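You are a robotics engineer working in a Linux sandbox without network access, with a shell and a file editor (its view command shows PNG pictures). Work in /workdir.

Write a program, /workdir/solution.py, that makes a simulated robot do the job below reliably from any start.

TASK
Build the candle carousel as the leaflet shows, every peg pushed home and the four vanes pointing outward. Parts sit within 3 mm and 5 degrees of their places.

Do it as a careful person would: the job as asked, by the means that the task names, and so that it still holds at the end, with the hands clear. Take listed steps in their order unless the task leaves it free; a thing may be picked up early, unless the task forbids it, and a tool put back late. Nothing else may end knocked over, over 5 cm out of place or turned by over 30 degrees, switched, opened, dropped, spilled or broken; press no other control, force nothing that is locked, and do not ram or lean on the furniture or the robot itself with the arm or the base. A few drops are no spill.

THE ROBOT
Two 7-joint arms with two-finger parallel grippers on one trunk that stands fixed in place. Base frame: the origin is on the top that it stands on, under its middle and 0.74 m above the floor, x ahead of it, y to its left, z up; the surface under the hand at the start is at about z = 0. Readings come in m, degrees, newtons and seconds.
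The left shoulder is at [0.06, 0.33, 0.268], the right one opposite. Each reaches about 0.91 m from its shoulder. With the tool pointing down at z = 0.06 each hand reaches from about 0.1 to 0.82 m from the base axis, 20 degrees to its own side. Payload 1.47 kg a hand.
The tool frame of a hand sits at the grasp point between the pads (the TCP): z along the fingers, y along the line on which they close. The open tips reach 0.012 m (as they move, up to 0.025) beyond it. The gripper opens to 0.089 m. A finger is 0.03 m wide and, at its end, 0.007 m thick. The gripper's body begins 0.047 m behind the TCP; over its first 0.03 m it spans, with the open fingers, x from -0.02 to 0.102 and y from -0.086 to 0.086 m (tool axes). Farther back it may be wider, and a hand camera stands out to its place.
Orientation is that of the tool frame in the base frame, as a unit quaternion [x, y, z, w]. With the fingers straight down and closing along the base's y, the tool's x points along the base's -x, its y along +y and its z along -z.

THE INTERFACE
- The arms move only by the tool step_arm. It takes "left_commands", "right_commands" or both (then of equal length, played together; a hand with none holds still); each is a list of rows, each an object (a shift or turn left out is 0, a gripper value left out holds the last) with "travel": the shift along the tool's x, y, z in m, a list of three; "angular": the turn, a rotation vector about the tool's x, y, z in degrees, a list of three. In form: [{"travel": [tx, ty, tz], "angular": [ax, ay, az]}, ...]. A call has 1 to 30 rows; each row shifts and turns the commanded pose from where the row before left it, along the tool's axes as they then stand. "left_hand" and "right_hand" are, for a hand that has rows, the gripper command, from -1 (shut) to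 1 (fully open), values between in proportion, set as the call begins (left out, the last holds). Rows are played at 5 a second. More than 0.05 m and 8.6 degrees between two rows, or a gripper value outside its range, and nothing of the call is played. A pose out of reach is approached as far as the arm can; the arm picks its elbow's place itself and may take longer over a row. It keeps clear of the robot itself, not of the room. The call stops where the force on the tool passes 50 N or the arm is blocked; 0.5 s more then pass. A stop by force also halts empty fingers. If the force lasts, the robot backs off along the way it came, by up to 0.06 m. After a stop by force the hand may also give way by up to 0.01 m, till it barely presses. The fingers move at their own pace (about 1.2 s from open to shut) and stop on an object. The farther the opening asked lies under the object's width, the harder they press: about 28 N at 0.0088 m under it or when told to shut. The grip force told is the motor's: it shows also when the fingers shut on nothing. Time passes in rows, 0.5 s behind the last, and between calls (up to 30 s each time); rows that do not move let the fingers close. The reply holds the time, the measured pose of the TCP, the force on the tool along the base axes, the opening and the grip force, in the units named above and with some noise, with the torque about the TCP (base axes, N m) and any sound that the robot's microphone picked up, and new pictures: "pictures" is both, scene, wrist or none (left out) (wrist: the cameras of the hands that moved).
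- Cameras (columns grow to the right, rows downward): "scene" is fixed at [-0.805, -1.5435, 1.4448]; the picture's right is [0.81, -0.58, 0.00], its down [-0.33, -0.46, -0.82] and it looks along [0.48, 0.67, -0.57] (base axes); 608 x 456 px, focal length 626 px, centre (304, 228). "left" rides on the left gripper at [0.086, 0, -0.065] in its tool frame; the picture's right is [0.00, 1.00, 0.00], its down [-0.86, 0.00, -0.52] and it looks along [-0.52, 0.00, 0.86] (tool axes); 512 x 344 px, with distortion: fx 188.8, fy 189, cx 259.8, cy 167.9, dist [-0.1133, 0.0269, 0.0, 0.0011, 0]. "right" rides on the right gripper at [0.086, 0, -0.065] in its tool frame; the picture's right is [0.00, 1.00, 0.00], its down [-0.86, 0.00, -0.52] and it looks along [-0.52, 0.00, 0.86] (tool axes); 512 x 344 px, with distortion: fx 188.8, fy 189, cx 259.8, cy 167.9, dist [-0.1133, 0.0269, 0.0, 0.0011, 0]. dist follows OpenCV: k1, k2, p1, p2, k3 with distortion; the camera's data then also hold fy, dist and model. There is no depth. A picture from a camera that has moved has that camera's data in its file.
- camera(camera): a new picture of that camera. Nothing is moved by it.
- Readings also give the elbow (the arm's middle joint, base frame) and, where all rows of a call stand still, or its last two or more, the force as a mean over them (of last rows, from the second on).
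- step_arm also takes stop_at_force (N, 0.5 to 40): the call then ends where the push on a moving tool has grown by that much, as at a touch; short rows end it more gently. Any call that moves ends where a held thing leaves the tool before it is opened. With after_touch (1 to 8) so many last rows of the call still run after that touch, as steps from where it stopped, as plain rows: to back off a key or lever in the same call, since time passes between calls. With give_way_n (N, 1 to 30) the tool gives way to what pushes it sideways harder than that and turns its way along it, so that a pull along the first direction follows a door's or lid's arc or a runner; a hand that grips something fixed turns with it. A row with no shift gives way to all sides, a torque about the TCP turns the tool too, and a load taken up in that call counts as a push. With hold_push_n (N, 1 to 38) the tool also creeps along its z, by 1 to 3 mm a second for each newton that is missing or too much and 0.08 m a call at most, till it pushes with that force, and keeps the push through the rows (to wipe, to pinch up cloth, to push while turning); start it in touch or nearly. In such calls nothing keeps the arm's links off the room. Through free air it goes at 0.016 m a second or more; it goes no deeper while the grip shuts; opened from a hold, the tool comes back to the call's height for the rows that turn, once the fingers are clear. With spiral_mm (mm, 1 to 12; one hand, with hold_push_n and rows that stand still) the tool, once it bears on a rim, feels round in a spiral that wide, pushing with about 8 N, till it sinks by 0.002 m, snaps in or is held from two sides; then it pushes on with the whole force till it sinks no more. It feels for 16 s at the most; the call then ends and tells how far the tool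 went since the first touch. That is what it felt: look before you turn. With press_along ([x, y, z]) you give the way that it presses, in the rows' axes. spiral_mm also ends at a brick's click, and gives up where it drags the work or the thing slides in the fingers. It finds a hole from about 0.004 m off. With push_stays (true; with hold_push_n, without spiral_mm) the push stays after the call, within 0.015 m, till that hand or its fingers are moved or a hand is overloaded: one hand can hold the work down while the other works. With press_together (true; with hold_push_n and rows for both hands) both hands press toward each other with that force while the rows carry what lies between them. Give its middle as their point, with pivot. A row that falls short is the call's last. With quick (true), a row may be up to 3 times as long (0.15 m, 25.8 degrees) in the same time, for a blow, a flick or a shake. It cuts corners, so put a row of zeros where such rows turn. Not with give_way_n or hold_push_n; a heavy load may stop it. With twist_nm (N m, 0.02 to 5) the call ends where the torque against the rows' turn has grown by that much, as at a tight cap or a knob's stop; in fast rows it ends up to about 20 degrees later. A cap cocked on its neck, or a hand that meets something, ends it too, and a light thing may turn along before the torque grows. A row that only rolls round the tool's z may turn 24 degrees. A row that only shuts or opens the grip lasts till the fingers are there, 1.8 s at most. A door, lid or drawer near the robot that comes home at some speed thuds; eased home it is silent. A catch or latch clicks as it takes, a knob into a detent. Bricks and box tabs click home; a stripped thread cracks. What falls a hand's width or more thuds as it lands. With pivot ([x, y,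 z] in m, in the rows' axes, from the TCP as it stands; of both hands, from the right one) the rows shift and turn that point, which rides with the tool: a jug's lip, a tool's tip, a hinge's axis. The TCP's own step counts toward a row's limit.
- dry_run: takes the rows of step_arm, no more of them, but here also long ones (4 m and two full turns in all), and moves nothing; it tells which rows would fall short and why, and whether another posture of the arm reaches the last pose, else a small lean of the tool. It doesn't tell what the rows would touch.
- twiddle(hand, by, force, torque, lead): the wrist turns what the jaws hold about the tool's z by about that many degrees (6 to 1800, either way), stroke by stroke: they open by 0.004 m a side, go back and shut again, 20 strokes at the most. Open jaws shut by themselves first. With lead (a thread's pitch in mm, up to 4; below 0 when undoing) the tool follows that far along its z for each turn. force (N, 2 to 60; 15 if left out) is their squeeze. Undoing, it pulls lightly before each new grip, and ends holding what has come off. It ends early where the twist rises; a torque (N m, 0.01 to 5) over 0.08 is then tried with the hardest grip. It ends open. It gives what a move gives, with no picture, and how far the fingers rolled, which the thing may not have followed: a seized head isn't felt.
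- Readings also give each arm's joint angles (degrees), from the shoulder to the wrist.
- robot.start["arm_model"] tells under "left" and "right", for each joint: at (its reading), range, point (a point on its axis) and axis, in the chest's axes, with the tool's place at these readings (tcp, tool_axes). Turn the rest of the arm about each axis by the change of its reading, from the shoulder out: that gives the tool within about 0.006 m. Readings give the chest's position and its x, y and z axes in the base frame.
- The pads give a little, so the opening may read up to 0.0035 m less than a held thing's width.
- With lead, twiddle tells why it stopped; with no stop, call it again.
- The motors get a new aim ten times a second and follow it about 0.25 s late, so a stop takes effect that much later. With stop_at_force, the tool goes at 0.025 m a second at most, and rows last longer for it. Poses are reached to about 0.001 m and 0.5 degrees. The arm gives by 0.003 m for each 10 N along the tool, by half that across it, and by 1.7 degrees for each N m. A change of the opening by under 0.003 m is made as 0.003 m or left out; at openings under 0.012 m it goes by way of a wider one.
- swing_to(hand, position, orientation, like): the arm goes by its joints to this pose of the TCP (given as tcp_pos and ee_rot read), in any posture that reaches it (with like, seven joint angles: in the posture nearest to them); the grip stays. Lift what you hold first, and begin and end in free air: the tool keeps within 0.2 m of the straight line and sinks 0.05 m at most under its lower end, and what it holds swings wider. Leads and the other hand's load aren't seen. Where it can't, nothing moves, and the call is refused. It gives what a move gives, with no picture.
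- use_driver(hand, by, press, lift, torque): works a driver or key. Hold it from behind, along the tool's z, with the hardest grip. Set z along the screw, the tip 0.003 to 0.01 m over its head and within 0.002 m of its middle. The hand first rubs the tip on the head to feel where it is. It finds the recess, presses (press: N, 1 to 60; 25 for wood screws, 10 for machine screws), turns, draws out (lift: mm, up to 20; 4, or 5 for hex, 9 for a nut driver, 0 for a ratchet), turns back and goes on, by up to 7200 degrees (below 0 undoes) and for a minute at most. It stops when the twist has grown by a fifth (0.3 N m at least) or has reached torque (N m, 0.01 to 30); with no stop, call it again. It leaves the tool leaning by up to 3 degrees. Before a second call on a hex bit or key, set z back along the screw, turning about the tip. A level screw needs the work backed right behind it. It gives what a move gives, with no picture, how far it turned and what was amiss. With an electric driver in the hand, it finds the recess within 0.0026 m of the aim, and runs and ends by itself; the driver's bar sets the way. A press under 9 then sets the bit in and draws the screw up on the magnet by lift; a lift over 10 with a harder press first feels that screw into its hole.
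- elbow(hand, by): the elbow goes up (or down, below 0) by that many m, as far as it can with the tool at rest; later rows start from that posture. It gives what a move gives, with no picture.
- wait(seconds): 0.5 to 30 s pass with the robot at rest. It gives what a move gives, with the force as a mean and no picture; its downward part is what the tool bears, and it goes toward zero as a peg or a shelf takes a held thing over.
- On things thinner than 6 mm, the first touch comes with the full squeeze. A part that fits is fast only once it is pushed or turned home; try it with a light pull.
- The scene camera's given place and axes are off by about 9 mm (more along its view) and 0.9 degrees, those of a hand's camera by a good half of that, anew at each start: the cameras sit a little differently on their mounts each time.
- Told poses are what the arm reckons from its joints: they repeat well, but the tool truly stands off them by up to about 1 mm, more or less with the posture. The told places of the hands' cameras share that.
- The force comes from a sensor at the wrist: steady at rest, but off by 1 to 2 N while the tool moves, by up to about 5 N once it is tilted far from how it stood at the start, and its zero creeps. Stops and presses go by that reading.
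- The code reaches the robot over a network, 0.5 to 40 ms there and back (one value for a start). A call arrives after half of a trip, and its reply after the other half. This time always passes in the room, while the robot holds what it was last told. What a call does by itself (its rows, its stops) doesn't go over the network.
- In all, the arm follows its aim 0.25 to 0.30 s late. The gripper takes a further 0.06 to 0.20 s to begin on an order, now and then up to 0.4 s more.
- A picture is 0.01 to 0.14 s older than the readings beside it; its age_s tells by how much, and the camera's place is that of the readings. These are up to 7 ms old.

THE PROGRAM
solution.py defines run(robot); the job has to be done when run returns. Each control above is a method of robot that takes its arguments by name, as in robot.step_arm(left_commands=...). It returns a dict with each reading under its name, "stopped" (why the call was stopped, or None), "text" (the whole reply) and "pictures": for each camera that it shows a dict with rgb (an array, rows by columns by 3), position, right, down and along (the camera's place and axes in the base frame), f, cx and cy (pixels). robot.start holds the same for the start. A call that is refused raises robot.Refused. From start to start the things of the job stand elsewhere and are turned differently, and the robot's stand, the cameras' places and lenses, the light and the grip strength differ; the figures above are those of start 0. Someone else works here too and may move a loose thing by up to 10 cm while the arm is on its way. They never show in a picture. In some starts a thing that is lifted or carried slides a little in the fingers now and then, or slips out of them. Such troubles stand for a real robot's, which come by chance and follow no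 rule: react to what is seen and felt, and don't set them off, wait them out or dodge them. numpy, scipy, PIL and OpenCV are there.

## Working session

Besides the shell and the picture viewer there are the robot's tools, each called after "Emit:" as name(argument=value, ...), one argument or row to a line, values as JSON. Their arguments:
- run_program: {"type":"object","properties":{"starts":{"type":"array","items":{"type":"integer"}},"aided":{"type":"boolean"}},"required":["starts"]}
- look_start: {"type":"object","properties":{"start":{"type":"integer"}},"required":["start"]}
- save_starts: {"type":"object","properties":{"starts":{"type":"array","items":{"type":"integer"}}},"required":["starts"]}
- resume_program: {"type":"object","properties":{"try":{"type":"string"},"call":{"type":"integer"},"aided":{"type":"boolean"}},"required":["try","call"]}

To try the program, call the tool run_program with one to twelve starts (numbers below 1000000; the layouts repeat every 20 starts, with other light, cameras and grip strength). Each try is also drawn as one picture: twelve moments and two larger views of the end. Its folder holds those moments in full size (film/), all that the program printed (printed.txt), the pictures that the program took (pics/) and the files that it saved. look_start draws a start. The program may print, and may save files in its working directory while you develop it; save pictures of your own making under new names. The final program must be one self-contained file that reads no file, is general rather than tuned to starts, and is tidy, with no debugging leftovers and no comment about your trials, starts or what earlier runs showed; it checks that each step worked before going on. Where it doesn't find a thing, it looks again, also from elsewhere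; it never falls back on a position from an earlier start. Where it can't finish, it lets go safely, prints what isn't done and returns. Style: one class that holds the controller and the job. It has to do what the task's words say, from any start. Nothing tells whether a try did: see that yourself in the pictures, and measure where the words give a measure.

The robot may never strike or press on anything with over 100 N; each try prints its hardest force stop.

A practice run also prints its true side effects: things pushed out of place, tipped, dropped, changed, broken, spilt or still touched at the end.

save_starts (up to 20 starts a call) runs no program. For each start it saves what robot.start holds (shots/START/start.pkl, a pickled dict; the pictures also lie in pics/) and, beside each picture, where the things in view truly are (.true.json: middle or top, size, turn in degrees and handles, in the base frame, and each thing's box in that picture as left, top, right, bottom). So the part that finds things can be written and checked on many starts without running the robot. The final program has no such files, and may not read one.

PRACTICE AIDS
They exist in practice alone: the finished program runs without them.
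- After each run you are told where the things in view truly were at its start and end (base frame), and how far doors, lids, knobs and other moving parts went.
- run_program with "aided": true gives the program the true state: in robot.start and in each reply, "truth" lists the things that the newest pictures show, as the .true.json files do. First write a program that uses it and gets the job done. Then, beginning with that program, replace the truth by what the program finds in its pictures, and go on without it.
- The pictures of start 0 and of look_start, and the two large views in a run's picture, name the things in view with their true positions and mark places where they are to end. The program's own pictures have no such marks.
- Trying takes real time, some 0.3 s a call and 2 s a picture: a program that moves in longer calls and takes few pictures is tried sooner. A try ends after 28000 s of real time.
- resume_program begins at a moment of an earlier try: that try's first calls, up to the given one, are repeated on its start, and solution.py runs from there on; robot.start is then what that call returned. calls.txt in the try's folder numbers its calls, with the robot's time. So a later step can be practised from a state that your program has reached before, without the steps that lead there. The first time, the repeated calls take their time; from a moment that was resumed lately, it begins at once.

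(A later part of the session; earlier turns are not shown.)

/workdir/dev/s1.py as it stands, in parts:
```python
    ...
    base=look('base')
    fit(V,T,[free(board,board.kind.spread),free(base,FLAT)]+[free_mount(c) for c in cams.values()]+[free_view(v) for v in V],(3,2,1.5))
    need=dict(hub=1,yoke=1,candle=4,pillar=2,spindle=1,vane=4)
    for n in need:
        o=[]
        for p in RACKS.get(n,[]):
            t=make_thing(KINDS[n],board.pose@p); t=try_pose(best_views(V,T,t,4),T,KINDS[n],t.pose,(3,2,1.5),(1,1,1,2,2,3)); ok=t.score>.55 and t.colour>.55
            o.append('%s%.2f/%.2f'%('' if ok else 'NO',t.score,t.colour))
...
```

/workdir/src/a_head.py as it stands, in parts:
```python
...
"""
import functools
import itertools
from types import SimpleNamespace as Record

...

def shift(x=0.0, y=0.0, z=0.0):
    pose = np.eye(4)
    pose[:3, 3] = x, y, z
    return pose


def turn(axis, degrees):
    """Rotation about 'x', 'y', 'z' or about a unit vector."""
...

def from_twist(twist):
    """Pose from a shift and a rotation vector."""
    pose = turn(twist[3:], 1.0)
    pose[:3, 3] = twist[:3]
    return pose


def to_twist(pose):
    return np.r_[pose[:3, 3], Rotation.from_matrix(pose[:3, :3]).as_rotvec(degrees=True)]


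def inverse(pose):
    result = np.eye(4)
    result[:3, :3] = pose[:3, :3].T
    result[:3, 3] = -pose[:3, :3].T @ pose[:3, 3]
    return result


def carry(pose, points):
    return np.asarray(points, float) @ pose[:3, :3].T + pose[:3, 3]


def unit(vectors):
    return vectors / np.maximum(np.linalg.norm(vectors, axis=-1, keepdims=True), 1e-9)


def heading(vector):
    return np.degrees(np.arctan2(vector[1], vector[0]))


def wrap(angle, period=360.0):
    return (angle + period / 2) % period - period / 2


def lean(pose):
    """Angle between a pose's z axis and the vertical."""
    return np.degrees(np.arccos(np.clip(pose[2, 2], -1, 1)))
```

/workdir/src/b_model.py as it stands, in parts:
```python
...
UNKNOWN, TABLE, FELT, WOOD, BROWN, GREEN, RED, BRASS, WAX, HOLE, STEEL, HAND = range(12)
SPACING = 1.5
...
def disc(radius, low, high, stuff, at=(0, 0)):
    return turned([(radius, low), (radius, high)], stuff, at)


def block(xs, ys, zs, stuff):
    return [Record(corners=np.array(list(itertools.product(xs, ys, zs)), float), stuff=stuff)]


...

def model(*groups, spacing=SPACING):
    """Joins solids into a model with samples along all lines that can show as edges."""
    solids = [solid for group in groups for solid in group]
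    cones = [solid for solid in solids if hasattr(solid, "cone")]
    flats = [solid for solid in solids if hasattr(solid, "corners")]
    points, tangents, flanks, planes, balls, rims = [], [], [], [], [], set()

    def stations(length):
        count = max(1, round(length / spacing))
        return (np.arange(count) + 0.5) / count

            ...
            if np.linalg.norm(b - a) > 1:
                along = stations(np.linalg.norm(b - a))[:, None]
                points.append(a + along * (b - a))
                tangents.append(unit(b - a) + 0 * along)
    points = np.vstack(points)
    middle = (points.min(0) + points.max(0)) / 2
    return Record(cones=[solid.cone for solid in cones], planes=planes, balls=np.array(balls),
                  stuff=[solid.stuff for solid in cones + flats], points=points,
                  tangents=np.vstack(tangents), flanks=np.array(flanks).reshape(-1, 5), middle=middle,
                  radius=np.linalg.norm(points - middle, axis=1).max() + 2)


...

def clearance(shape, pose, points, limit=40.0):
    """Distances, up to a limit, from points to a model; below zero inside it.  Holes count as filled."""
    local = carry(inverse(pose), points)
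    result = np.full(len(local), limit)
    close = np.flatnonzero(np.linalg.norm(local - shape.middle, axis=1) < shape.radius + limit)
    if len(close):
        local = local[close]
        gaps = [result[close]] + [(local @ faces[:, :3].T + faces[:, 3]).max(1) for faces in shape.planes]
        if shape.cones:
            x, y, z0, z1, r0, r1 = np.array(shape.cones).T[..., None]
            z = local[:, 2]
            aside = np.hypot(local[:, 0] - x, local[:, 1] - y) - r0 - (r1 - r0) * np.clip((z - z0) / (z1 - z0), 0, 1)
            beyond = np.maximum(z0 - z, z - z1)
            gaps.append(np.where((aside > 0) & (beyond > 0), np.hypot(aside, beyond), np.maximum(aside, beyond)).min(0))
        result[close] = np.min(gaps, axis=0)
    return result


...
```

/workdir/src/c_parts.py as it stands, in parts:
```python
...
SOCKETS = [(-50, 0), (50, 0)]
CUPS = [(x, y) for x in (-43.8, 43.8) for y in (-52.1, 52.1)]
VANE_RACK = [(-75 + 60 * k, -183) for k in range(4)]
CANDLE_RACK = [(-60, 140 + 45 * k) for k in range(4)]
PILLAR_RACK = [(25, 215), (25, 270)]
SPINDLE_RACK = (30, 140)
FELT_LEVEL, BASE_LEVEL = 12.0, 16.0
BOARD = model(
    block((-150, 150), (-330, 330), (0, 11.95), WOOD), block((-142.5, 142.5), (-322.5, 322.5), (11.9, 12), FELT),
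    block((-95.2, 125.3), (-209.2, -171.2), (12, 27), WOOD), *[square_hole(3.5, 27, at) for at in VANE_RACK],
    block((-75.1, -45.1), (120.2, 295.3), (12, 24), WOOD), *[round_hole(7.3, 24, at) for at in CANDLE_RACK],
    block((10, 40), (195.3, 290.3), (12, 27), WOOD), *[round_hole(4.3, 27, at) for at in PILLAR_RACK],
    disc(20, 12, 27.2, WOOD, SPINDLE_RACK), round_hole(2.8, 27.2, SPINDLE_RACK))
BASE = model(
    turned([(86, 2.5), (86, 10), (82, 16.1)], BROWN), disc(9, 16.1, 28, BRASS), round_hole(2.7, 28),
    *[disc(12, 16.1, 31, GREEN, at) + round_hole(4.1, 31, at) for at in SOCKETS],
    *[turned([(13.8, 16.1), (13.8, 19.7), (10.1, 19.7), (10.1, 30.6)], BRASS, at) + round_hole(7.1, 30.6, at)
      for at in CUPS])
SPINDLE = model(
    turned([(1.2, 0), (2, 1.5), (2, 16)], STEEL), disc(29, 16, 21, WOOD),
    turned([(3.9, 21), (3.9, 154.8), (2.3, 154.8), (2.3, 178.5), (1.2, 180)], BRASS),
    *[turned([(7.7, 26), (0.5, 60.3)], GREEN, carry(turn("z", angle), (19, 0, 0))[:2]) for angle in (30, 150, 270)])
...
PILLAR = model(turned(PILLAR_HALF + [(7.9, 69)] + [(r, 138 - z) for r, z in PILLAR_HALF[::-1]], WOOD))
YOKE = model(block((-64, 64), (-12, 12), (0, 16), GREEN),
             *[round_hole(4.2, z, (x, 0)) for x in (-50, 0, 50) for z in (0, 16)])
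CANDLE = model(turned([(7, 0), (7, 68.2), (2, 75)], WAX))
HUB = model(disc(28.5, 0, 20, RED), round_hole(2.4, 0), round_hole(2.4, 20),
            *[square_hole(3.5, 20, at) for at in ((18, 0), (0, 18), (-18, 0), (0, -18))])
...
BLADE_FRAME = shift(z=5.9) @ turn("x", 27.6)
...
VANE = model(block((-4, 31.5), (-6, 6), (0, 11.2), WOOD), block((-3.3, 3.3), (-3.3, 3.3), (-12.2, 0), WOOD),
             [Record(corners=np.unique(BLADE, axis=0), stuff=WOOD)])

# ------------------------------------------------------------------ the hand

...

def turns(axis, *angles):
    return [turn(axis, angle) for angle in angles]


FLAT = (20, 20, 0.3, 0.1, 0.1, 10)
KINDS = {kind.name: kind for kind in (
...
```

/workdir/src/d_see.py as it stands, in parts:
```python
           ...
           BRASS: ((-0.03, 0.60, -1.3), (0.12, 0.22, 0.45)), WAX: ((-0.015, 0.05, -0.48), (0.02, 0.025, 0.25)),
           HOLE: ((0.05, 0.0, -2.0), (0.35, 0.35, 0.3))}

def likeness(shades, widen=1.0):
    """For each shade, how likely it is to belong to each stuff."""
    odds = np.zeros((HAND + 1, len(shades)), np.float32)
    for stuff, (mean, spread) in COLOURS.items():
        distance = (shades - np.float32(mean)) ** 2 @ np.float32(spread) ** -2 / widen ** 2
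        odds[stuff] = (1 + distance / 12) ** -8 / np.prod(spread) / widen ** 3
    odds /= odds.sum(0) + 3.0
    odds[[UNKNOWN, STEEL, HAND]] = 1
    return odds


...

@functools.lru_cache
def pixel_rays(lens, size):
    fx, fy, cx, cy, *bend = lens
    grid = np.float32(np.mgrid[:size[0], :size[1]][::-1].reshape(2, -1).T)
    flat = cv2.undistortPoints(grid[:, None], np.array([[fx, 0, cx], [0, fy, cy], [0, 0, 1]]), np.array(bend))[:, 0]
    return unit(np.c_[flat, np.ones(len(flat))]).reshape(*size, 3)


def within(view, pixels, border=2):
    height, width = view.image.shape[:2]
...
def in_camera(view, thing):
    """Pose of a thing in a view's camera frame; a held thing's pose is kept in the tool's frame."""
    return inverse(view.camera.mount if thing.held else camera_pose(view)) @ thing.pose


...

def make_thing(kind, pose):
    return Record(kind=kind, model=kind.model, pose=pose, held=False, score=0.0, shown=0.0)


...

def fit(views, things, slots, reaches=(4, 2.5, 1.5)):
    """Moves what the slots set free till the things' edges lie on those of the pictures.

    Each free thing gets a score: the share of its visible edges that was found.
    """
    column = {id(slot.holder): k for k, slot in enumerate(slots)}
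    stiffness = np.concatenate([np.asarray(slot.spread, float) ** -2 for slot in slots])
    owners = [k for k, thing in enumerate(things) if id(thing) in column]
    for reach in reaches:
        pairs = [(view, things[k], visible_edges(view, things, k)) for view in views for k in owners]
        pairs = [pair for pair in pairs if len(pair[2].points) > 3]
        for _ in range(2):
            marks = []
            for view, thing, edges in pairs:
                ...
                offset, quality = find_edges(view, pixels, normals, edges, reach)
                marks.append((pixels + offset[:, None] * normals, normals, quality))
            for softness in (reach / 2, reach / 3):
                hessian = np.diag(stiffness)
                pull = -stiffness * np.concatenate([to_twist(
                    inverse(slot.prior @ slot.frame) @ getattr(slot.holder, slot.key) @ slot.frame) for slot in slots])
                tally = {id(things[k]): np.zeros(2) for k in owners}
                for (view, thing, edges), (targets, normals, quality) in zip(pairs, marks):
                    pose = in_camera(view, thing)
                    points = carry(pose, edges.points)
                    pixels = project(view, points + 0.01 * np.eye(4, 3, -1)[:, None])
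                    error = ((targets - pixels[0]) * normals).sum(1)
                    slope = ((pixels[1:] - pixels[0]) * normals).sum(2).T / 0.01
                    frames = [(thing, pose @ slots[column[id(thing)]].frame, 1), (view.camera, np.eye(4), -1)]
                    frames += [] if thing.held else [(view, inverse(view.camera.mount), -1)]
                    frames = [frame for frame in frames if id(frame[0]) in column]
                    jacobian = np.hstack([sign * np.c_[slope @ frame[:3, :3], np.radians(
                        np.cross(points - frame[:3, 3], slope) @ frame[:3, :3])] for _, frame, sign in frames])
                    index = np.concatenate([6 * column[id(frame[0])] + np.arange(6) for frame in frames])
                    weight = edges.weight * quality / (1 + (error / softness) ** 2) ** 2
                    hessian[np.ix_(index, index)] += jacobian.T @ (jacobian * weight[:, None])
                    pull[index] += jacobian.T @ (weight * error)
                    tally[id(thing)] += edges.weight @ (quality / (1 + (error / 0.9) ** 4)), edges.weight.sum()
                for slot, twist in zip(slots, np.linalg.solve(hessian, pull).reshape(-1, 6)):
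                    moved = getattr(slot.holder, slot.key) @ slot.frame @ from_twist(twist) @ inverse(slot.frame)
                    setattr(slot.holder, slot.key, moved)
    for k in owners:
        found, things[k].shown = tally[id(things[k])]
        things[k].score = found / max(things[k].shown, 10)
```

```bash
cd /workdir && python3 - <<'EOF'
s=open('src/d_see.py').read()
s=s.replace("    odds[[UNKNOWN, STEEL, HAND]] = 1","    odds[[UNKNOWN, HOLE, STEEL, HAND]] = 1")
s=s.replace("HOLE: ((0.05, 0.0, -2.0), (0.35, 0.35, 0.3))}","HAND: ((0.0, -0.2, -1.9), (0.07, 0.1, 0.3))}")
i=s.index('def make_thing'); j=s.index('def fit(')
s=s[:i]+'''def make_thing(kind, pose, held=False):
    return Record(kind=kind, model=kind.model, pose=pose, held=held, home=False)


def free(thing, spread, pivot=None, prior=None, riders=()):
    """Lets a fit move a thing, and its riders with it, by about spread along and about the outer axes."""
    prior = thing.pose if prior is None else prior
    pivot = carry(prior, thing.model.middle) if pivot is None else pivot
    return Record(holder=thing, key="pose", prior=prior, spread=spread, frame=inverse(prior) @ shift(*pivot), riders=riders)


def free_mount(camera):
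    return Record(holder=camera, key="mount", prior=MOUNT, spread=MOUNT_SPREAD, frame=np.eye(4), riders=())


def free_view(view):
    return Record(holder=view, key="slack", prior=np.eye(4), spread=ARM_SPREAD, frame=np.eye(4), riders=())


'''+s[j:]
s=s.replace("column = {id(slot.holder): k for k, slot in enumerate(slots)}","column = {id(mover): k for k, slot in enumerate(slots) for mover in (slot.holder, *slot.riders)}")
s=s.replace('''                    pose = in_camera(view, thing)
                    points = carry(pose, edges.points)
''','''                    slot = slots[column[id(thing)]]
                    points = carry(in_camera(view, thing), edges.points)
''').replace("(thing, pose @ slots[column[id(thing)]].frame, 1)","(thing, in_camera(view, slot.holder) @ slot.frame, 1)")
s=s.replace('''                    moved = getattr(slot.holder, slot.key) @ slot.frame @ from_twist(twist) @ inverse(slot.frame)
                    setattr(slot.holder, slot.key, moved)
''','''                    frame = getattr(slot.holder, slot.key) @ slot.frame
                    for mover in (slot.holder, *slot.riders):
                        setattr(mover, slot.key, rigid(frame @ from_twist(twist) @ inverse(frame) @ getattr(mover, slot.key)))
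''')
open('src/d_see.py','w').write(s)
s=open('src/a_head.py').read()
s=s.replace("import functools\n","import functools\nimport heapq\n")
s=s.replace('''def carry(''','''def rigid(pose):
    """The nearest pose whose axes are square to each other."""
    left, _, right = np.linalg.svd(pose[:3, :3])
    result = shift(*pose[:3, 3])
    result[:3, :3] = left @ right
    return result


def apart(a, b):
    """Distance and angle between two poses."""
    return np.linalg.norm(to_twist(inverse(a) @ b).reshape(2, 3), axis=1)


def carry(''')
s=s.replace('''def from_twist(''','''def turns(axis, *angles):
    return [turn(axis, angle) for angle in angles]


def from_twist(''')
open('src/a_head.py','w').write(s)
s=open('src/b_model.py').read()
s=s.replace("middle=middle,\n                  radius=","middle=middle,\n                  half=points.max(0) - middle, radius=")
s=s.replace("close = np.flatnonzero(np.linalg.norm(local - shape.middle, axis=1) < shape.radius + limit)","close = np.flatnonzero((np.abs(local - shape.middle) < shape.half + limit).all(1))").replace("limit=40.0","limit=30.0")
s=s.replace("def model(*groups, spacing=SPACING):","def model(*groups):").replace("length / spacing","length / SPACING")
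open('src/b_model.py','w').write(s)

s=open('src/c_parts.py').read()
i=s.index('# ------------------------------------------------------------------ the hand')
s=s[:i]+'''# ------------------------------------------------------------------ the robot and its surroundings

DOWN = np.diag([-1.0, 1.0, -1.0, 1.0])
MOUNT = shift(86, 0, -65) @ turn("y", -31.13) @ turn("z", 90)
MOUNT_SPREAD = (5, 5, 12, 0.7, 0.7, 0.7)
ARM_SPREAD = (0.5, 0.5, 0.5, 0.1, 0.1, 0.1)
WIDE_OPEN = 89.0

# Boxes round a finger (from its tip) and round the rest of the hand, each with the pitch of its test points.
FINGER_BOXES = [((-15.5, 15.5), (0, 8), (-18, 0), 3), ((-15.5, 15.5), (0, 14), (-48, -18), 5),
                ((-19, 19), (3, 25), (-62, -36), 8), ((-19, 19), (15, 42), (-80, -46), 8)]
BODY_BOXES = [((-25, 25), (-52, 52), (-64, -47), 9), ((-38, 38), (-54, 54), (-150, -64), 13),
              ((70, 104), (-15, 15), (-90, -47), 9), ((35, 95), (-15, 15), (-125, -75), 15),
              ((-55, -35), (-18, 18), (-120, -85), 15), ((-48, 48), (-48, 48), (-290, -150), 24)]
FINGER = model(*[block(*box[:3], HAND) for box in FINGER_BOXES])
BODY = model(*[block(*box[:3], HAND) for box in BODY_BOXES])
PALM = model(block((-38, 38), (-60, 60), (-120, -47), HAND))
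STAND = model(block((-150, 900), (-700, 700), (-40, 0), UNKNOWN), disc(70, 0, 700, UNKNOWN, (-10, 0)),
              disc(66, 0, 300, UNKNOWN, (60, 330)), disc(66, 0, 300, UNKNOWN, (60, -330)))


def bank(foot, ys, top):
    """The room taken by something that leans back from beyond the board's far rim."""
    return [Record(stuff=UNKNOWN, corners=np.array(
        [(x, y, z) for y in ys for x, z in ((foot, 0), (foot + 0.36 * top, top), (400, top), (400, 0))], float))]


BEYOND = model(bank(155, (-450, 80), 275), bank(180, (80, 400), 110))


def finger_reach(opening):
    """How far the fingertips stand beyond the TCP."""
    return 25.0 - 13.0 * (max(opening, 0) / WIDE_OPEN) ** 2.3


def finger_poses(opening):
    tip = shift(0, opening / 2, finger_reach(opening))
    return [tip, turn("z", 180) @ tip]


def hand_solids(opening, body=PALM):
    return [(FINGER, pose) for pose in finger_poses(opening)] + [(body, np.eye(4))]


def shell(boxes):
    """Grids of points on the faces of boxes."""
    points = []
    for *sides, pitch in boxes:
        grid = np.array(list(itertools.product(*[np.linspace(a, b, int(np.ceil((b - a) / pitch)) + 1) for a, b in sides])))
        points.append(grid[(grid[..., None] == np.array(sides)).any((1, 2))])
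    return np.vstack(points)


TIP_POINTS, LINK_POINTS, BODY_POINTS = shell(FINGER_BOXES[:2]), shell(FINGER_BOXES[2:]), shell(BODY_BOXES)


def hand_points(opening):
    """Test points on the fingertips, and on the rest of the hand."""
    poses = finger_poses(opening)
    return (np.vstack([carry(pose, TIP_POINTS) for pose in poses]),
            np.vstack([carry(pose, LINK_POINTS) for pose in poses] + [BODY_POINTS]))


# ------------------------------------------------------------------ kinds of part

def about(shape, pose):
    """A turn about a model's middle."""
    return shift(*shape.middle) @ pose @ shift(*-shape.middle)


def resting(shape, attitude):
    """A model in an attitude with its middle over the origin and its foot on z = 0."""
    x, y, _ = carry(attitude, shape.middle)
    return shift(-x, -y, -carry(attitude, shape.points)[:, 2].min()) @ attitude


def grips(site, closing, width, seats, cost=0.0, depths=(4,), final=True):
    """Grasps of a site from all sides.  The site lies a depth up the pads, at their middle or near a corner.

    A final grasp is fit for setting the part into its seat; the others only for handing it over.
    """
    closing, found = np.asarray(closing, float), []
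    first = unit(np.cross(closing, np.cross((0.01, 0, -1), closing)) if abs(closing[2]) > 0.99 else
                 np.cross(closing, np.cross((0, 0, -1), closing)))
    places = [(depth, 0) for depth in depths] + [(depths[-1], -10), (depths[-1], 10)]
    for angle, flip, (rank, (depth, aside)) in itertools.product(range(0, 360, 15), (1, -1), enumerate(places)):
        pose = shift(*site)
        along = carry(turn(closing, angle), first)
        pose[:3, :3] = np.c_[np.cross(flip * closing, along), flip * closing, along]
        found.append(Record(pose=pose @ shift(-aside, 0, depth - finger_reach(width)), width=width, site=np.array(site),
                            cost=cost + 1.5 * min(rank, 2), final=final and along[2] < -0.2))
    return found


def make_kind(name, shape, stuff, attitudes, twins=(), count=1, grasps=(), seats=(), racks=(), folds=1, reversible=False,
              entry=14, hover=12, aside=0, play=(0.3, 0.3, 0.3, 1, 1, 1), cell=3, yaw_step=15, levels=(0, 6, 12, 20, 28),
              spread=(8, 8, 5, 10, 10, 15)):
    """What is known of a kind of part.

    attitudes: how it can lie; twins: turns that leave it looking much the same; folds, reversible: its symmetry;
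    entry: how far over its seat it begins to engage; hover, aside: where the camera sees it and its seat;
    play: how it can move when seated; the rest steers the search for it.
    """
    rests = [resting(shape, attitude) for attitude in attitudes]
    ceiling = min(max(carry(rest, shape.points)[:, 2].max() for rest in rests) + levels[-1] + 2 * cell, 150)
    symmetries = [spin @ about(shape, flip) for spin in turns("z", *np.arange(folds) * 360 / folds)
                  for flip in turns("x", 0, 180)[:1 + reversible]]
    return Record(name=name, model=shape, stuff=stuff, rests=rests, twins=[about(shape, twin) for twin in twins],
                  count=count, grasps=grasps, seats=seats, racks=racks, folds=folds, reversible=reversible,
                  symmetries=np.array(symmetries), entry=entry, hover=hover, aside=aside, play=play, cell=cell,
                  yaw_step=yaw_step, levels=levels, spread=spread, ceiling=ceiling)


X, Y, Z = np.eye(3)
ROUND = 24
KINDS = {kind.name: kind for kind in (
    make_kind("board", BOARD, FELT, turns("y", 0), cell=6, yaw_step=3, levels=(0,), spread=(20, 20, 0.01, 0.01, 0.01, 5)),
    make_kind("base", BASE, BROWN, turns("y", 0), turns("z", -8, 8), cell=4, yaw_step=5, levels=(14.5,),
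              spread=(20, 20, 1, 0.5, 0.5, 10)),
    make_kind("spindle", SPINDLE, GREEN, turns("y", 0, 99.6), turns("z", 30, 60, 90), folds=ROUND, entry=12,
              grasps=grips((0, 0, 143), Y, 7.8, depths=(9, 4)) + grips((0, 0, 95), Y, 7.8, 3, depths=(9, 4)),
              seats=[shift(z=16)], racks=[shift(*SPINDLE_RACK, FELT_LEVEL) @ turn("z", -90)], play=(0.4, 0.4, 0.3, 4, 4, 20)),
    make_kind("pillar", PILLAR, WOOD, turns("y", 0, 78, 90), count=2, folds=ROUND, reversible=True, yaw_step=10,
              grasps=grips((0, 0, 108), Y, 16, depths=(15, 4)) + grips((0, 0, 69), Y, 16, 4),
              seats=[shift(*at, 17) for at in SOCKETS], racks=[shift(*at, FELT_LEVEL + 1) for at in PILLAR_RACK]),
    make_kind("yoke", YOKE, GREEN, turns("y", 0, 12, 90) + turns("x", 90), turns("x", 45, 90), folds=2, reversible=True,
              yaw_step=10, entry=55, aside=30, seats=[shift(z=141)],
              grasps=grips((0, 0, 8), Y, 24) + grips((44, 0, 8), Y, 24, final=False) + grips((44, 0, 8), Z, 16, final=False)),
    make_kind("candle", CANDLE, WAX, turns("y", 0, 75, 90, 105), turns("x", 180), count=4, folds=ROUND, entry=15,
              grasps=grips((0, 0, 56), Y, 14, depths=(8, 4)) + grips((0, 0, 14), Y, 14, final=False),
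              seats=[shift(*at, 16) for at in CUPS], racks=[shift(*at, FELT_LEVEL) for at in CANDLE_RACK]),
    make_kind("hub", HUB, RED, turns("y", 0, 90), turns("z", 15, 30, 45, 60, 75) + turns("x", 180), folds=4, entry=25,
              hover=38, seats=[shift(z=171) @ turn("z", 45)], play=(0.5, 0.5, 0.4, 1, 1, 10),
              grasps=[grasp for spin in turns("z", 0, 22.5, 45, 67.5) for grasp in grips((0, 0, 10), spin[:3, 1], 57, depths=(5,))
                      + grips(17 * spin[:3, 0] + 10 * Z, Z, 20, depths=(8,), final=False)]),
    make_kind("vane", VANE, WOOD, [pitch @ roll for pitch in turns("y", -12, 0, 12) for roll in turns("x", *range(0, 360, 30))],
              turns("x", *range(30, 360, 30)), count=4, entry=12.2, spread=(8, 8, 5, 20, 20, 15), play=(0.4, 0.4, 0.6, 1.5, 3, 3),
              seats=[spin @ shift(18, 0, 20) for spin in turns("z", 0, 90, 180, 270)],
              racks=[shift(*at, 28.3) @ turn("z", -90) @ turn("y", 3) for at in VANE_RACK],
              grasps=grips((11, 0, 5.6), Y, 12, depths=(3.5,))
              + grips(carry(BLADE_FRAME, (72, -10, 0)), BLADE_FRAME[:3, 2], 1.6, final=False)
              + grips(carry(BLADE_FRAME, (72, 10, 0)), BLADE_FRAME[:3, 2], 1.6, final=False)
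              + grips((0, 0, -8), X, 6.6, 2, final=False) + grips((0, 0, -8), Y, 6.6, 2, final=False)
              + grips((21, 0, 5.6), Z, 11.2, 4, depths=(3,), final=False)))}
ORDER = ("spindle", "pillar", "yoke", "candle", "hub", "vane")
'''
s=s.replace("def grips(site, closing, width, seats, cost","def grips(site, closing, width, cost")
s=s.replace('''    first = unit(np.cross(closing, np.cross((0.01, 0, -1), closing)) if abs(closing[2]) > 0.99 else
                 np.cross(closing, np.cross((0, 0, -1), closing)))
''','''    first = unit(np.cross(closing, np.cross(X if abs(closing[2]) > 0.99 else -Z, closing)))
''').replace("X, Y, Z = np.eye(3)\nROUND","ROUND")
open('src/c_parts.py','w').write(s)
s=open('src/a_head.py').read()
s=s.replace("def shift(","X, Y, Z = np.eye(3)\n\n\ndef shift(")
open('src/a_head.py','w').write(s)
s=open('dev/s1.py').read()
s=s.replace("free(base,FLAT)","free(base,base.kind.spread)").replace("RACKS.get(n,[])","KINDS[n].racks").replace("t.score>.55 and t.colour>.55","t.score>.4 and t.colour>.55").replace("need=dict(hub=1,yoke=1,candle=4,pillar=2,spindle=1,vane=4)","need=dict(hub=1,yoke=1,candle=4,spindle=1,vane=4,pillar=2)")
open('dev/s1.py','w').write(s)
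EOF
cd dev; time python3 -c "from lab import *; print({k:len(v.grasps) for k,v in KINDS.items()},[len(p) for p in hand_points(20)], len(STAND.points))"; (timeout 550 python3 s1.py 0 3 > /tmp/o1 2>&1 & timeout 550 python3 s1.py 7 10 > /tmp/o2 2>&1; wait; cat /tmp/o1 /tmp/o2 | grep -v 'rack [cv]\|^vane')
```

```text
{'board': 0, 'base': 0, 'spindle': 384, 'pillar': 336, 'yoke': 432, 'candle': 336, 'hub': 1152, 'vane': 864} [800, 1348] 8330
== 012_start100
base [274. -26.  28.] err [-1.2 -1.1  0.2] yaw -90/-90 tilt 0/0 sc 0.72 n 1773 m 6921 c 0.89 t 2.1
hub [ 389. -141.   23.] err [-0.8 -1.   1.3] yaw -90/-90 tilt 1/0 sc 0.82 n 551 m 1369 c 0.94 t 2.8
yoke [394. 165.  20.] err [-0.7 -0.1 -0. ] yaw 90/-90 tilt 1/0 sc 0.70 n 331 m 1252 c 0.95 t 4.1
rack spindle 0.73/0.77
rack pillar 0.62/0.96 0.59/0.94
== 012_start103
base [274. -25.  28.] err [-1.   0.2  0.4] yaw -90/-90 tilt 0/0 sc 0.74 n 1756 m 7001 c 0.90 t 2.2
hub [ 338. -156.   23.] err [-0.5 -0.1  0.8] yaw -89/91 tilt 1/0 sc 0.81 n 532 m 1140 c 0.92 t 3.0
yoke [399. 131.  21.] err [-0.9  0.6  0.6] yaw -92/-92 tilt 0/0 sc 0.80 n 470 m 1386 c 0.94 t 3.8
rack spindle 0.74/0.78
rack pillar 0.70/0.95 0.69/0.94
== 012_start104
base [325.  24.  28.] err [-0.2 -1.   0.2] yaw -90/-90 tilt 0/0 sc 0.72 n 1758 m 6900 c 0.90 t 2.3
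hub [440. -91.  23.] err [-0.1 -1.3  1. ] yaw -0/-90 tilt 1/0 sc 0.84 n 578 m 1431 c 0.95 t 3.2
yoke [461. 181.  20.] err [ 0.6 -0.8  0.4] yaw -105/75 tilt 3/0 sc 0.76 n 501 m 1321 c 0.91 t 4.3
rack spindle 0.73/0.73
rack pillar 0.52/0.94 0.58/0.97
== 012_start113
base [282.  21.  28.] err [-0.4  0.7  0.4] yaw 82/-98 tilt 0/0 sc 0.76 n 1759 m 7474 c 0.91 t 2.2
hub [453.  52.  23.] err [0.  0.4 0.9] yaw -171/9 tilt 1/0 sc 0.89 n 601 m 1651 c 0.96 t 2.7
yoke [446. 216.  20.] err [0.6 0.7 0.2] yaw 90/-90 tilt 2/0 sc 0.79 n 466 m 1219 c 0.90 t 4.3
rack spindle NO0.11/0.33
spindle [347. 170. 102.] err [0.1 1.  0.3] yaw -146/-26 tilt 0/0 sc 0.74 n 603 m 734 c 0.79 t 4.9
rack pillar 0.62/0.92 0.68/0.96
== 012_start114
base [275. -25.  28.] err [-0.3 -0.4  0. ] yaw -90/-90 tilt 0/0 sc 0.75 n 1772 m 7125 c 0.90 t 2.3
hub [ 390. -141.   23.] err [-0.  -0.5  0.8] yaw 0/-90 tilt 1/0 sc 0.84 n 578 m 1418 c 0.94 t 2.8
yoke [428. 100.  21.] err [-0.1 -0.1  0.7] yaw -87/93 tilt 2/0 sc 0.85 n 516 m 1594 c 0.93 t 4.3
rack spindle 0.75/0.77
rack pillar 0.70/0.95 0.73/0.94
== 012_start117
base [251. -93.  30.] err [ 1.  -1.7  1.7] yaw 86/-94 tilt 0/0 sc 0.65 n 1891 m 6636 c 0.86 t 2.4
hub [408. -50.  24.] err [ 1.1 -1.8  1.8] yaw 91/91 tilt 1/0 sc 0.82 n 584 m 1468 c 0.95 t 2.9
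yoke [397. 163.  21.] err [ 1.6 -1.5  0.5] yaw 90/-90 tilt 1/0 sc 0.68 n 490 m 1346 c 0.94 t 4.1
rack spindle NO0.07/0.30
spindle [287. 120. 103.] err [ 1.  -1.5  1.2] yaw -110/-110 tilt 0/0 sc 0.72 n 644 m 779 c 0.79 t 5.2
rack pillar 0.61/0.96 0.67/0.94
real	0m0.612s
user	0m0.486s
sys	0m0.044s
```

```bash
cd /workdir && df -h . | tail -1 && ls runs/012_start100/pics | head -5 && head -c 600 runs/012_start100/calls.txt && cat > src/f_plan.py <<'EOF'


# ------------------------------------------------------------------ planning

BACK = 60.0
WRIST_LENGTH = 270.0


def bearings(hand, poses):
    """For tool poses: their tilt vectors, the yaw at which the wrist is centred, and the wrist's turn from there."""
    along = poses[:, :3, 2]
    tilts = unit(np.cross(-Z, along)) * np.degrees(np.arccos(np.clip(-along[:, 2:], -1, 1)))
    level = Rotation.from_rotvec(-tilts, degrees=True).apply(poses[:, :3, 0])
    centre = heading((poses[:, :3, 3] - WRIST_LENGTH * along - hand.shoulder).T) + 180 - 9 * hand.side
    return tilts, centre, wrap(heading(-level.T) - centre)


def strain(hand, poses):
    """How awkward tool poses are for an arm: tilted, at the end of the wrist's turn, too near or too far."""
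    tilts, _, twist = bearings(hand, poses)
    reach = np.linalg.norm((poses[:, :3, 3] - WRIST_LENGTH * poses[:, :3, 2] - hand.shoulder)[:, :2], axis=1)
    return (np.linalg.norm(tilts, axis=1) / 20) ** 2 + (np.abs(twist) / 150) ** 2 + (np.maximum(np.abs(twist) - 135, 0) / 8) ** 2 \
        + (np.maximum(210 - reach, 0) / 18) ** 2 + (np.maximum(reach - 420, 0) / 70) ** 2


def line(start, goal, pitch, angle):
    """Poses along the straight way to a goal, at most a pitch and an angle apart."""
    count = int(max(apart(start, goal) / (pitch, angle))) + 1
    twist = to_twist(inverse(start) @ goal)
    return [start @ from_twist(twist * (k + 1) / count) for k in range(count)]


def sweep(hand, start, goal, pitch, angle):
    """Like line, from the hand's present attitude, but turning the way round that the wrist can."""
    tilts, centre, twist = bearings(hand, np.array([start, goal]))
    if min(abs(twist[0]), abs(hand.roll)) > 125 and twist[0] * hand.roll * hand.side < 0:
        twist[0] -= 360 * np.sign(twist[0])
    a, b = np.c_[[start[:3, 3], goal[:3, 3]], tilts, centre + twist]
    count = int(max(np.linalg.norm((b - a)[:3]) / pitch, (np.linalg.norm((b - a)[3:6]) + abs(b[6] - a[6])) / angle)) + 1
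    return [from_twist(way[:6]) @ turn("z", way[6]) @ DOWN for way in np.linspace(a, b, count + 1)[1:]]


def backed(pose, distance=BACK):
    return pose @ shift(z=-distance)


def withdrawal(pose):
    return [backed(pose, distance) for distance in (0, 12, 26, 42, BACK)]


def room(obstacles, poses, points):
    """Least distance between obstacles and points that ride through poses."""
    spots = np.vstack([carry(pose, points) for pose in poses])
    low, high = spots.min(0) - 30, spots.max(0) + 30
    least = 30.0
    for shape, pose in obstacles:
        middle = carry(pose, shape.middle)
        if np.linalg.norm(middle - middle.clip(low, high)) < shape.radius:
            least = min(least, clearance(shape, pose, spots).min())
    return least


def crowding(obstacles, poses, opening, least=0.8):
    """Cost of the hand's nearness to obstacles at poses, or None where it would touch them."""
    tips, body = hand_points(opening)
    gap = room(obstacles, poses, tips)
    space = room(obstacles, poses, body) if gap > least else 0
    return 8 * np.exp(-gap / 2.5) + 12 * np.exp((4 - space) / 6) if space > 4 else None


def grasp_cost(obstacles, shape, pose, option):
    """Cost of closing on a part at option.pose, or None where there is no room; sets option.opening."""
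    width = option.grasp.width
    if room([(shape, pose)], [option.pose], hand_points(width + 3)[0]) < 1 or crowding(obstacles, [option.pose], width) is None:
        return None
    for extra, cost in ((18, 0), (12, 2), (8, 5)):
        option.opening = max(width + extra, 13)
        way = withdrawal(option.pose)
        crowded = crowding(obstacles, way, option.opening)
        if crowded is not None and crowding([(shape, pose)], way, option.opening) is not None:
            return cost + crowded
    return None


def grasp_options(thing, grasps, floor=-np.inf):
    """All tool poses for grasps of a thing, but those that take the hand under a floor level."""
    pose = thing.pose
    if thing.kind.folds == ROUND:
        pose = pose @ turn("z", heading(pose[2, :3] if 20 < lean(pose) < 160 else pose[0, :3]))
    for grasp in grasps:
        poses = pose @ thing.kind.symmetries @ grasp.pose
        lowest = (poses[:, 2, :3] @ hand_corners(grasp.width + 8).T).min(1) + poses[:, 2, 3]
        yield grasp, poses[lowest > floor]


def cheapest(options, *tests, patience=4000):
    """The option of least cost.  Each test adds to an option's cost or rules it out, and is run only when needed."""
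    heap = [(option.cost, k, 0) for k, option in enumerate(options)]
    heapq.heapify(heap)
    while heap and patience > 0:
        cost, k, passed = heapq.heappop(heap)
        if passed == len(tests):
            options[k].cost = cost
            return options[k]
        extra = tests[passed](options[k])
        patience -= 10 ** passed
        if extra is not None:
            heapq.heappush(heap, (cost + extra, k, passed + 1))
    return None
EOF
python3 - <<'EOF'
s=open('/workdir/src/c_parts.py').read()
s=s.replace('''def hand_points(opening):''','''@functools.lru_cache
def hand_points(opening):''').replace('''

# ------------------------------------------------------------------ kinds of part''','''

@functools.lru_cache
def hand_corners(opening):
    points = np.vstack(hand_points(opening))
    return points[ConvexHull(points).vertices]


# ------------------------------------------------------------------ kinds of part''')
open('/workdir/src/c_parts.py','w').write(s)
EOF
grep -h "" runs/0{05,06,07,08}*/printed.txt | grep -i "stop\|SHORT\|click\|thud" | cut -c1-260 | head -12
```

```text
/dev/vda        252G  2.1G   80G   3% /
000_left.json
000_left.png
000_right.json
000_right.png
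000_scene.json
1 1.7 s step_arm
2 3.9 s step_arm
3 5.2 s step_arm
4 6.0 s step_arm
5 6.0 s camera
6 8.8 s step_arm
7 9.6 s step_arm
8 9.6 s camera
9 12.4 s step_arm
10 13.1 s step_arm
11 13.2 s camera
12 15.9 s step_arm
13 16.7 s step_arm
14 16.7 s camera
15 19.7 s step_arm
16 22.8 s step_arm
17 25.7 s step_arm
18 27.1 s step_arm
19 27.8 s step_arm
20 27.9 s camera
21 30.6 s step_arm
22 31.4 s step_arm
23 31.4 s camera
24 34.2 s step_arm
25 35.7 s step_arm
26 35.8 s camera
27 38.6 s step_arm
28 39.4 s step_arm
29 39.4 s camera
30 42.4 s step_arm
31 43.1 s step_arm
32 43.2 s camera
33 44.0 s step_arm
34 44.7 chest axes: [[1.0, 0.0, 0.0], [0.0, 1.0, 0.0], [0.0, 0.0, 1.0]] ['stopped', 'text', 't', 'left_tcp_pos', 'left_ee_rot', 'left_ft_force', 'left_moment', 'left_gripper_width', 'left_gripper_force', 'left_joint angles', 'left_elbow', 'right_tcp_pos', 'right_ee_ro
SHORT left [0.325 0.025 0.3  ] [0.3228 0.0271 0.2924] left_joint angles: [92.9, -19.8, -38.0, 121.7, -12.4, 74.3, -120.0] | right_joint angles: [84.4, -37.9, -51.0, 166.7, -134.4, 15.4, -72.5] | left joints allow a turn about the tool's z of: [100.0, -300.0] [
SHORT left [ 0.325 -0.025  0.3  ] [ 0.3237 -0.0229  0.2856] left_joint angles: [68.1, -7.4, -14.0, 115.2, -1.9, 72.1, -35.3] | right_joint angles: [84.3, -37.8, -51.0, 166.7, -134.4, 15.4, -72.5] | left joints allow a turn about the tool's z of: [140.0, -210.0
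SHORT left [0.325 0.075 0.3  ] [0.3239 0.0762 0.2944] left_joint angles: [16.0, -24.2, 23.3, 127.4, 9.6, 75.2, 124.8] | right_joint angles: [84.3, -37.8, -50.9, 166.7, -134.4, 15.4, -72.5] | left joints allow a turn about the tool's z of: [320.0, -90.0] [16.0,
SHORT left [0.325 0.075 0.3  ] [0.3242 0.076  0.2954]  [14.8, -24.6, 24.1, 127.5, 10.2, 75.1, 124.3]
SHORT right [0.325 0.025 0.245] [0.3269 0.0251 0.2533]  [51.5, -6.4, 0.4, 120.0, 2.8, 65.5, -84.2]
SHORT right [0.325 0.025 0.245] [0.3286 0.0242 0.2467]  [51.4, -5.4, 0.8, 119.8, 1.4, 65.6, -82.7]
SHORT right [0.325 0.025 0.29 ] [0.3258 0.0193 0.2742]  [51.7, -5.5, 2.3, 114.9, -2.6, 72.9, -78.3]
SHORT right [ 0.325 -0.173  0.33 ] [ 0.324  -0.1667  0.3331]  [42.8, -34.6, -8.1, 130.7, -4.5, 82.2, -55.9]
```

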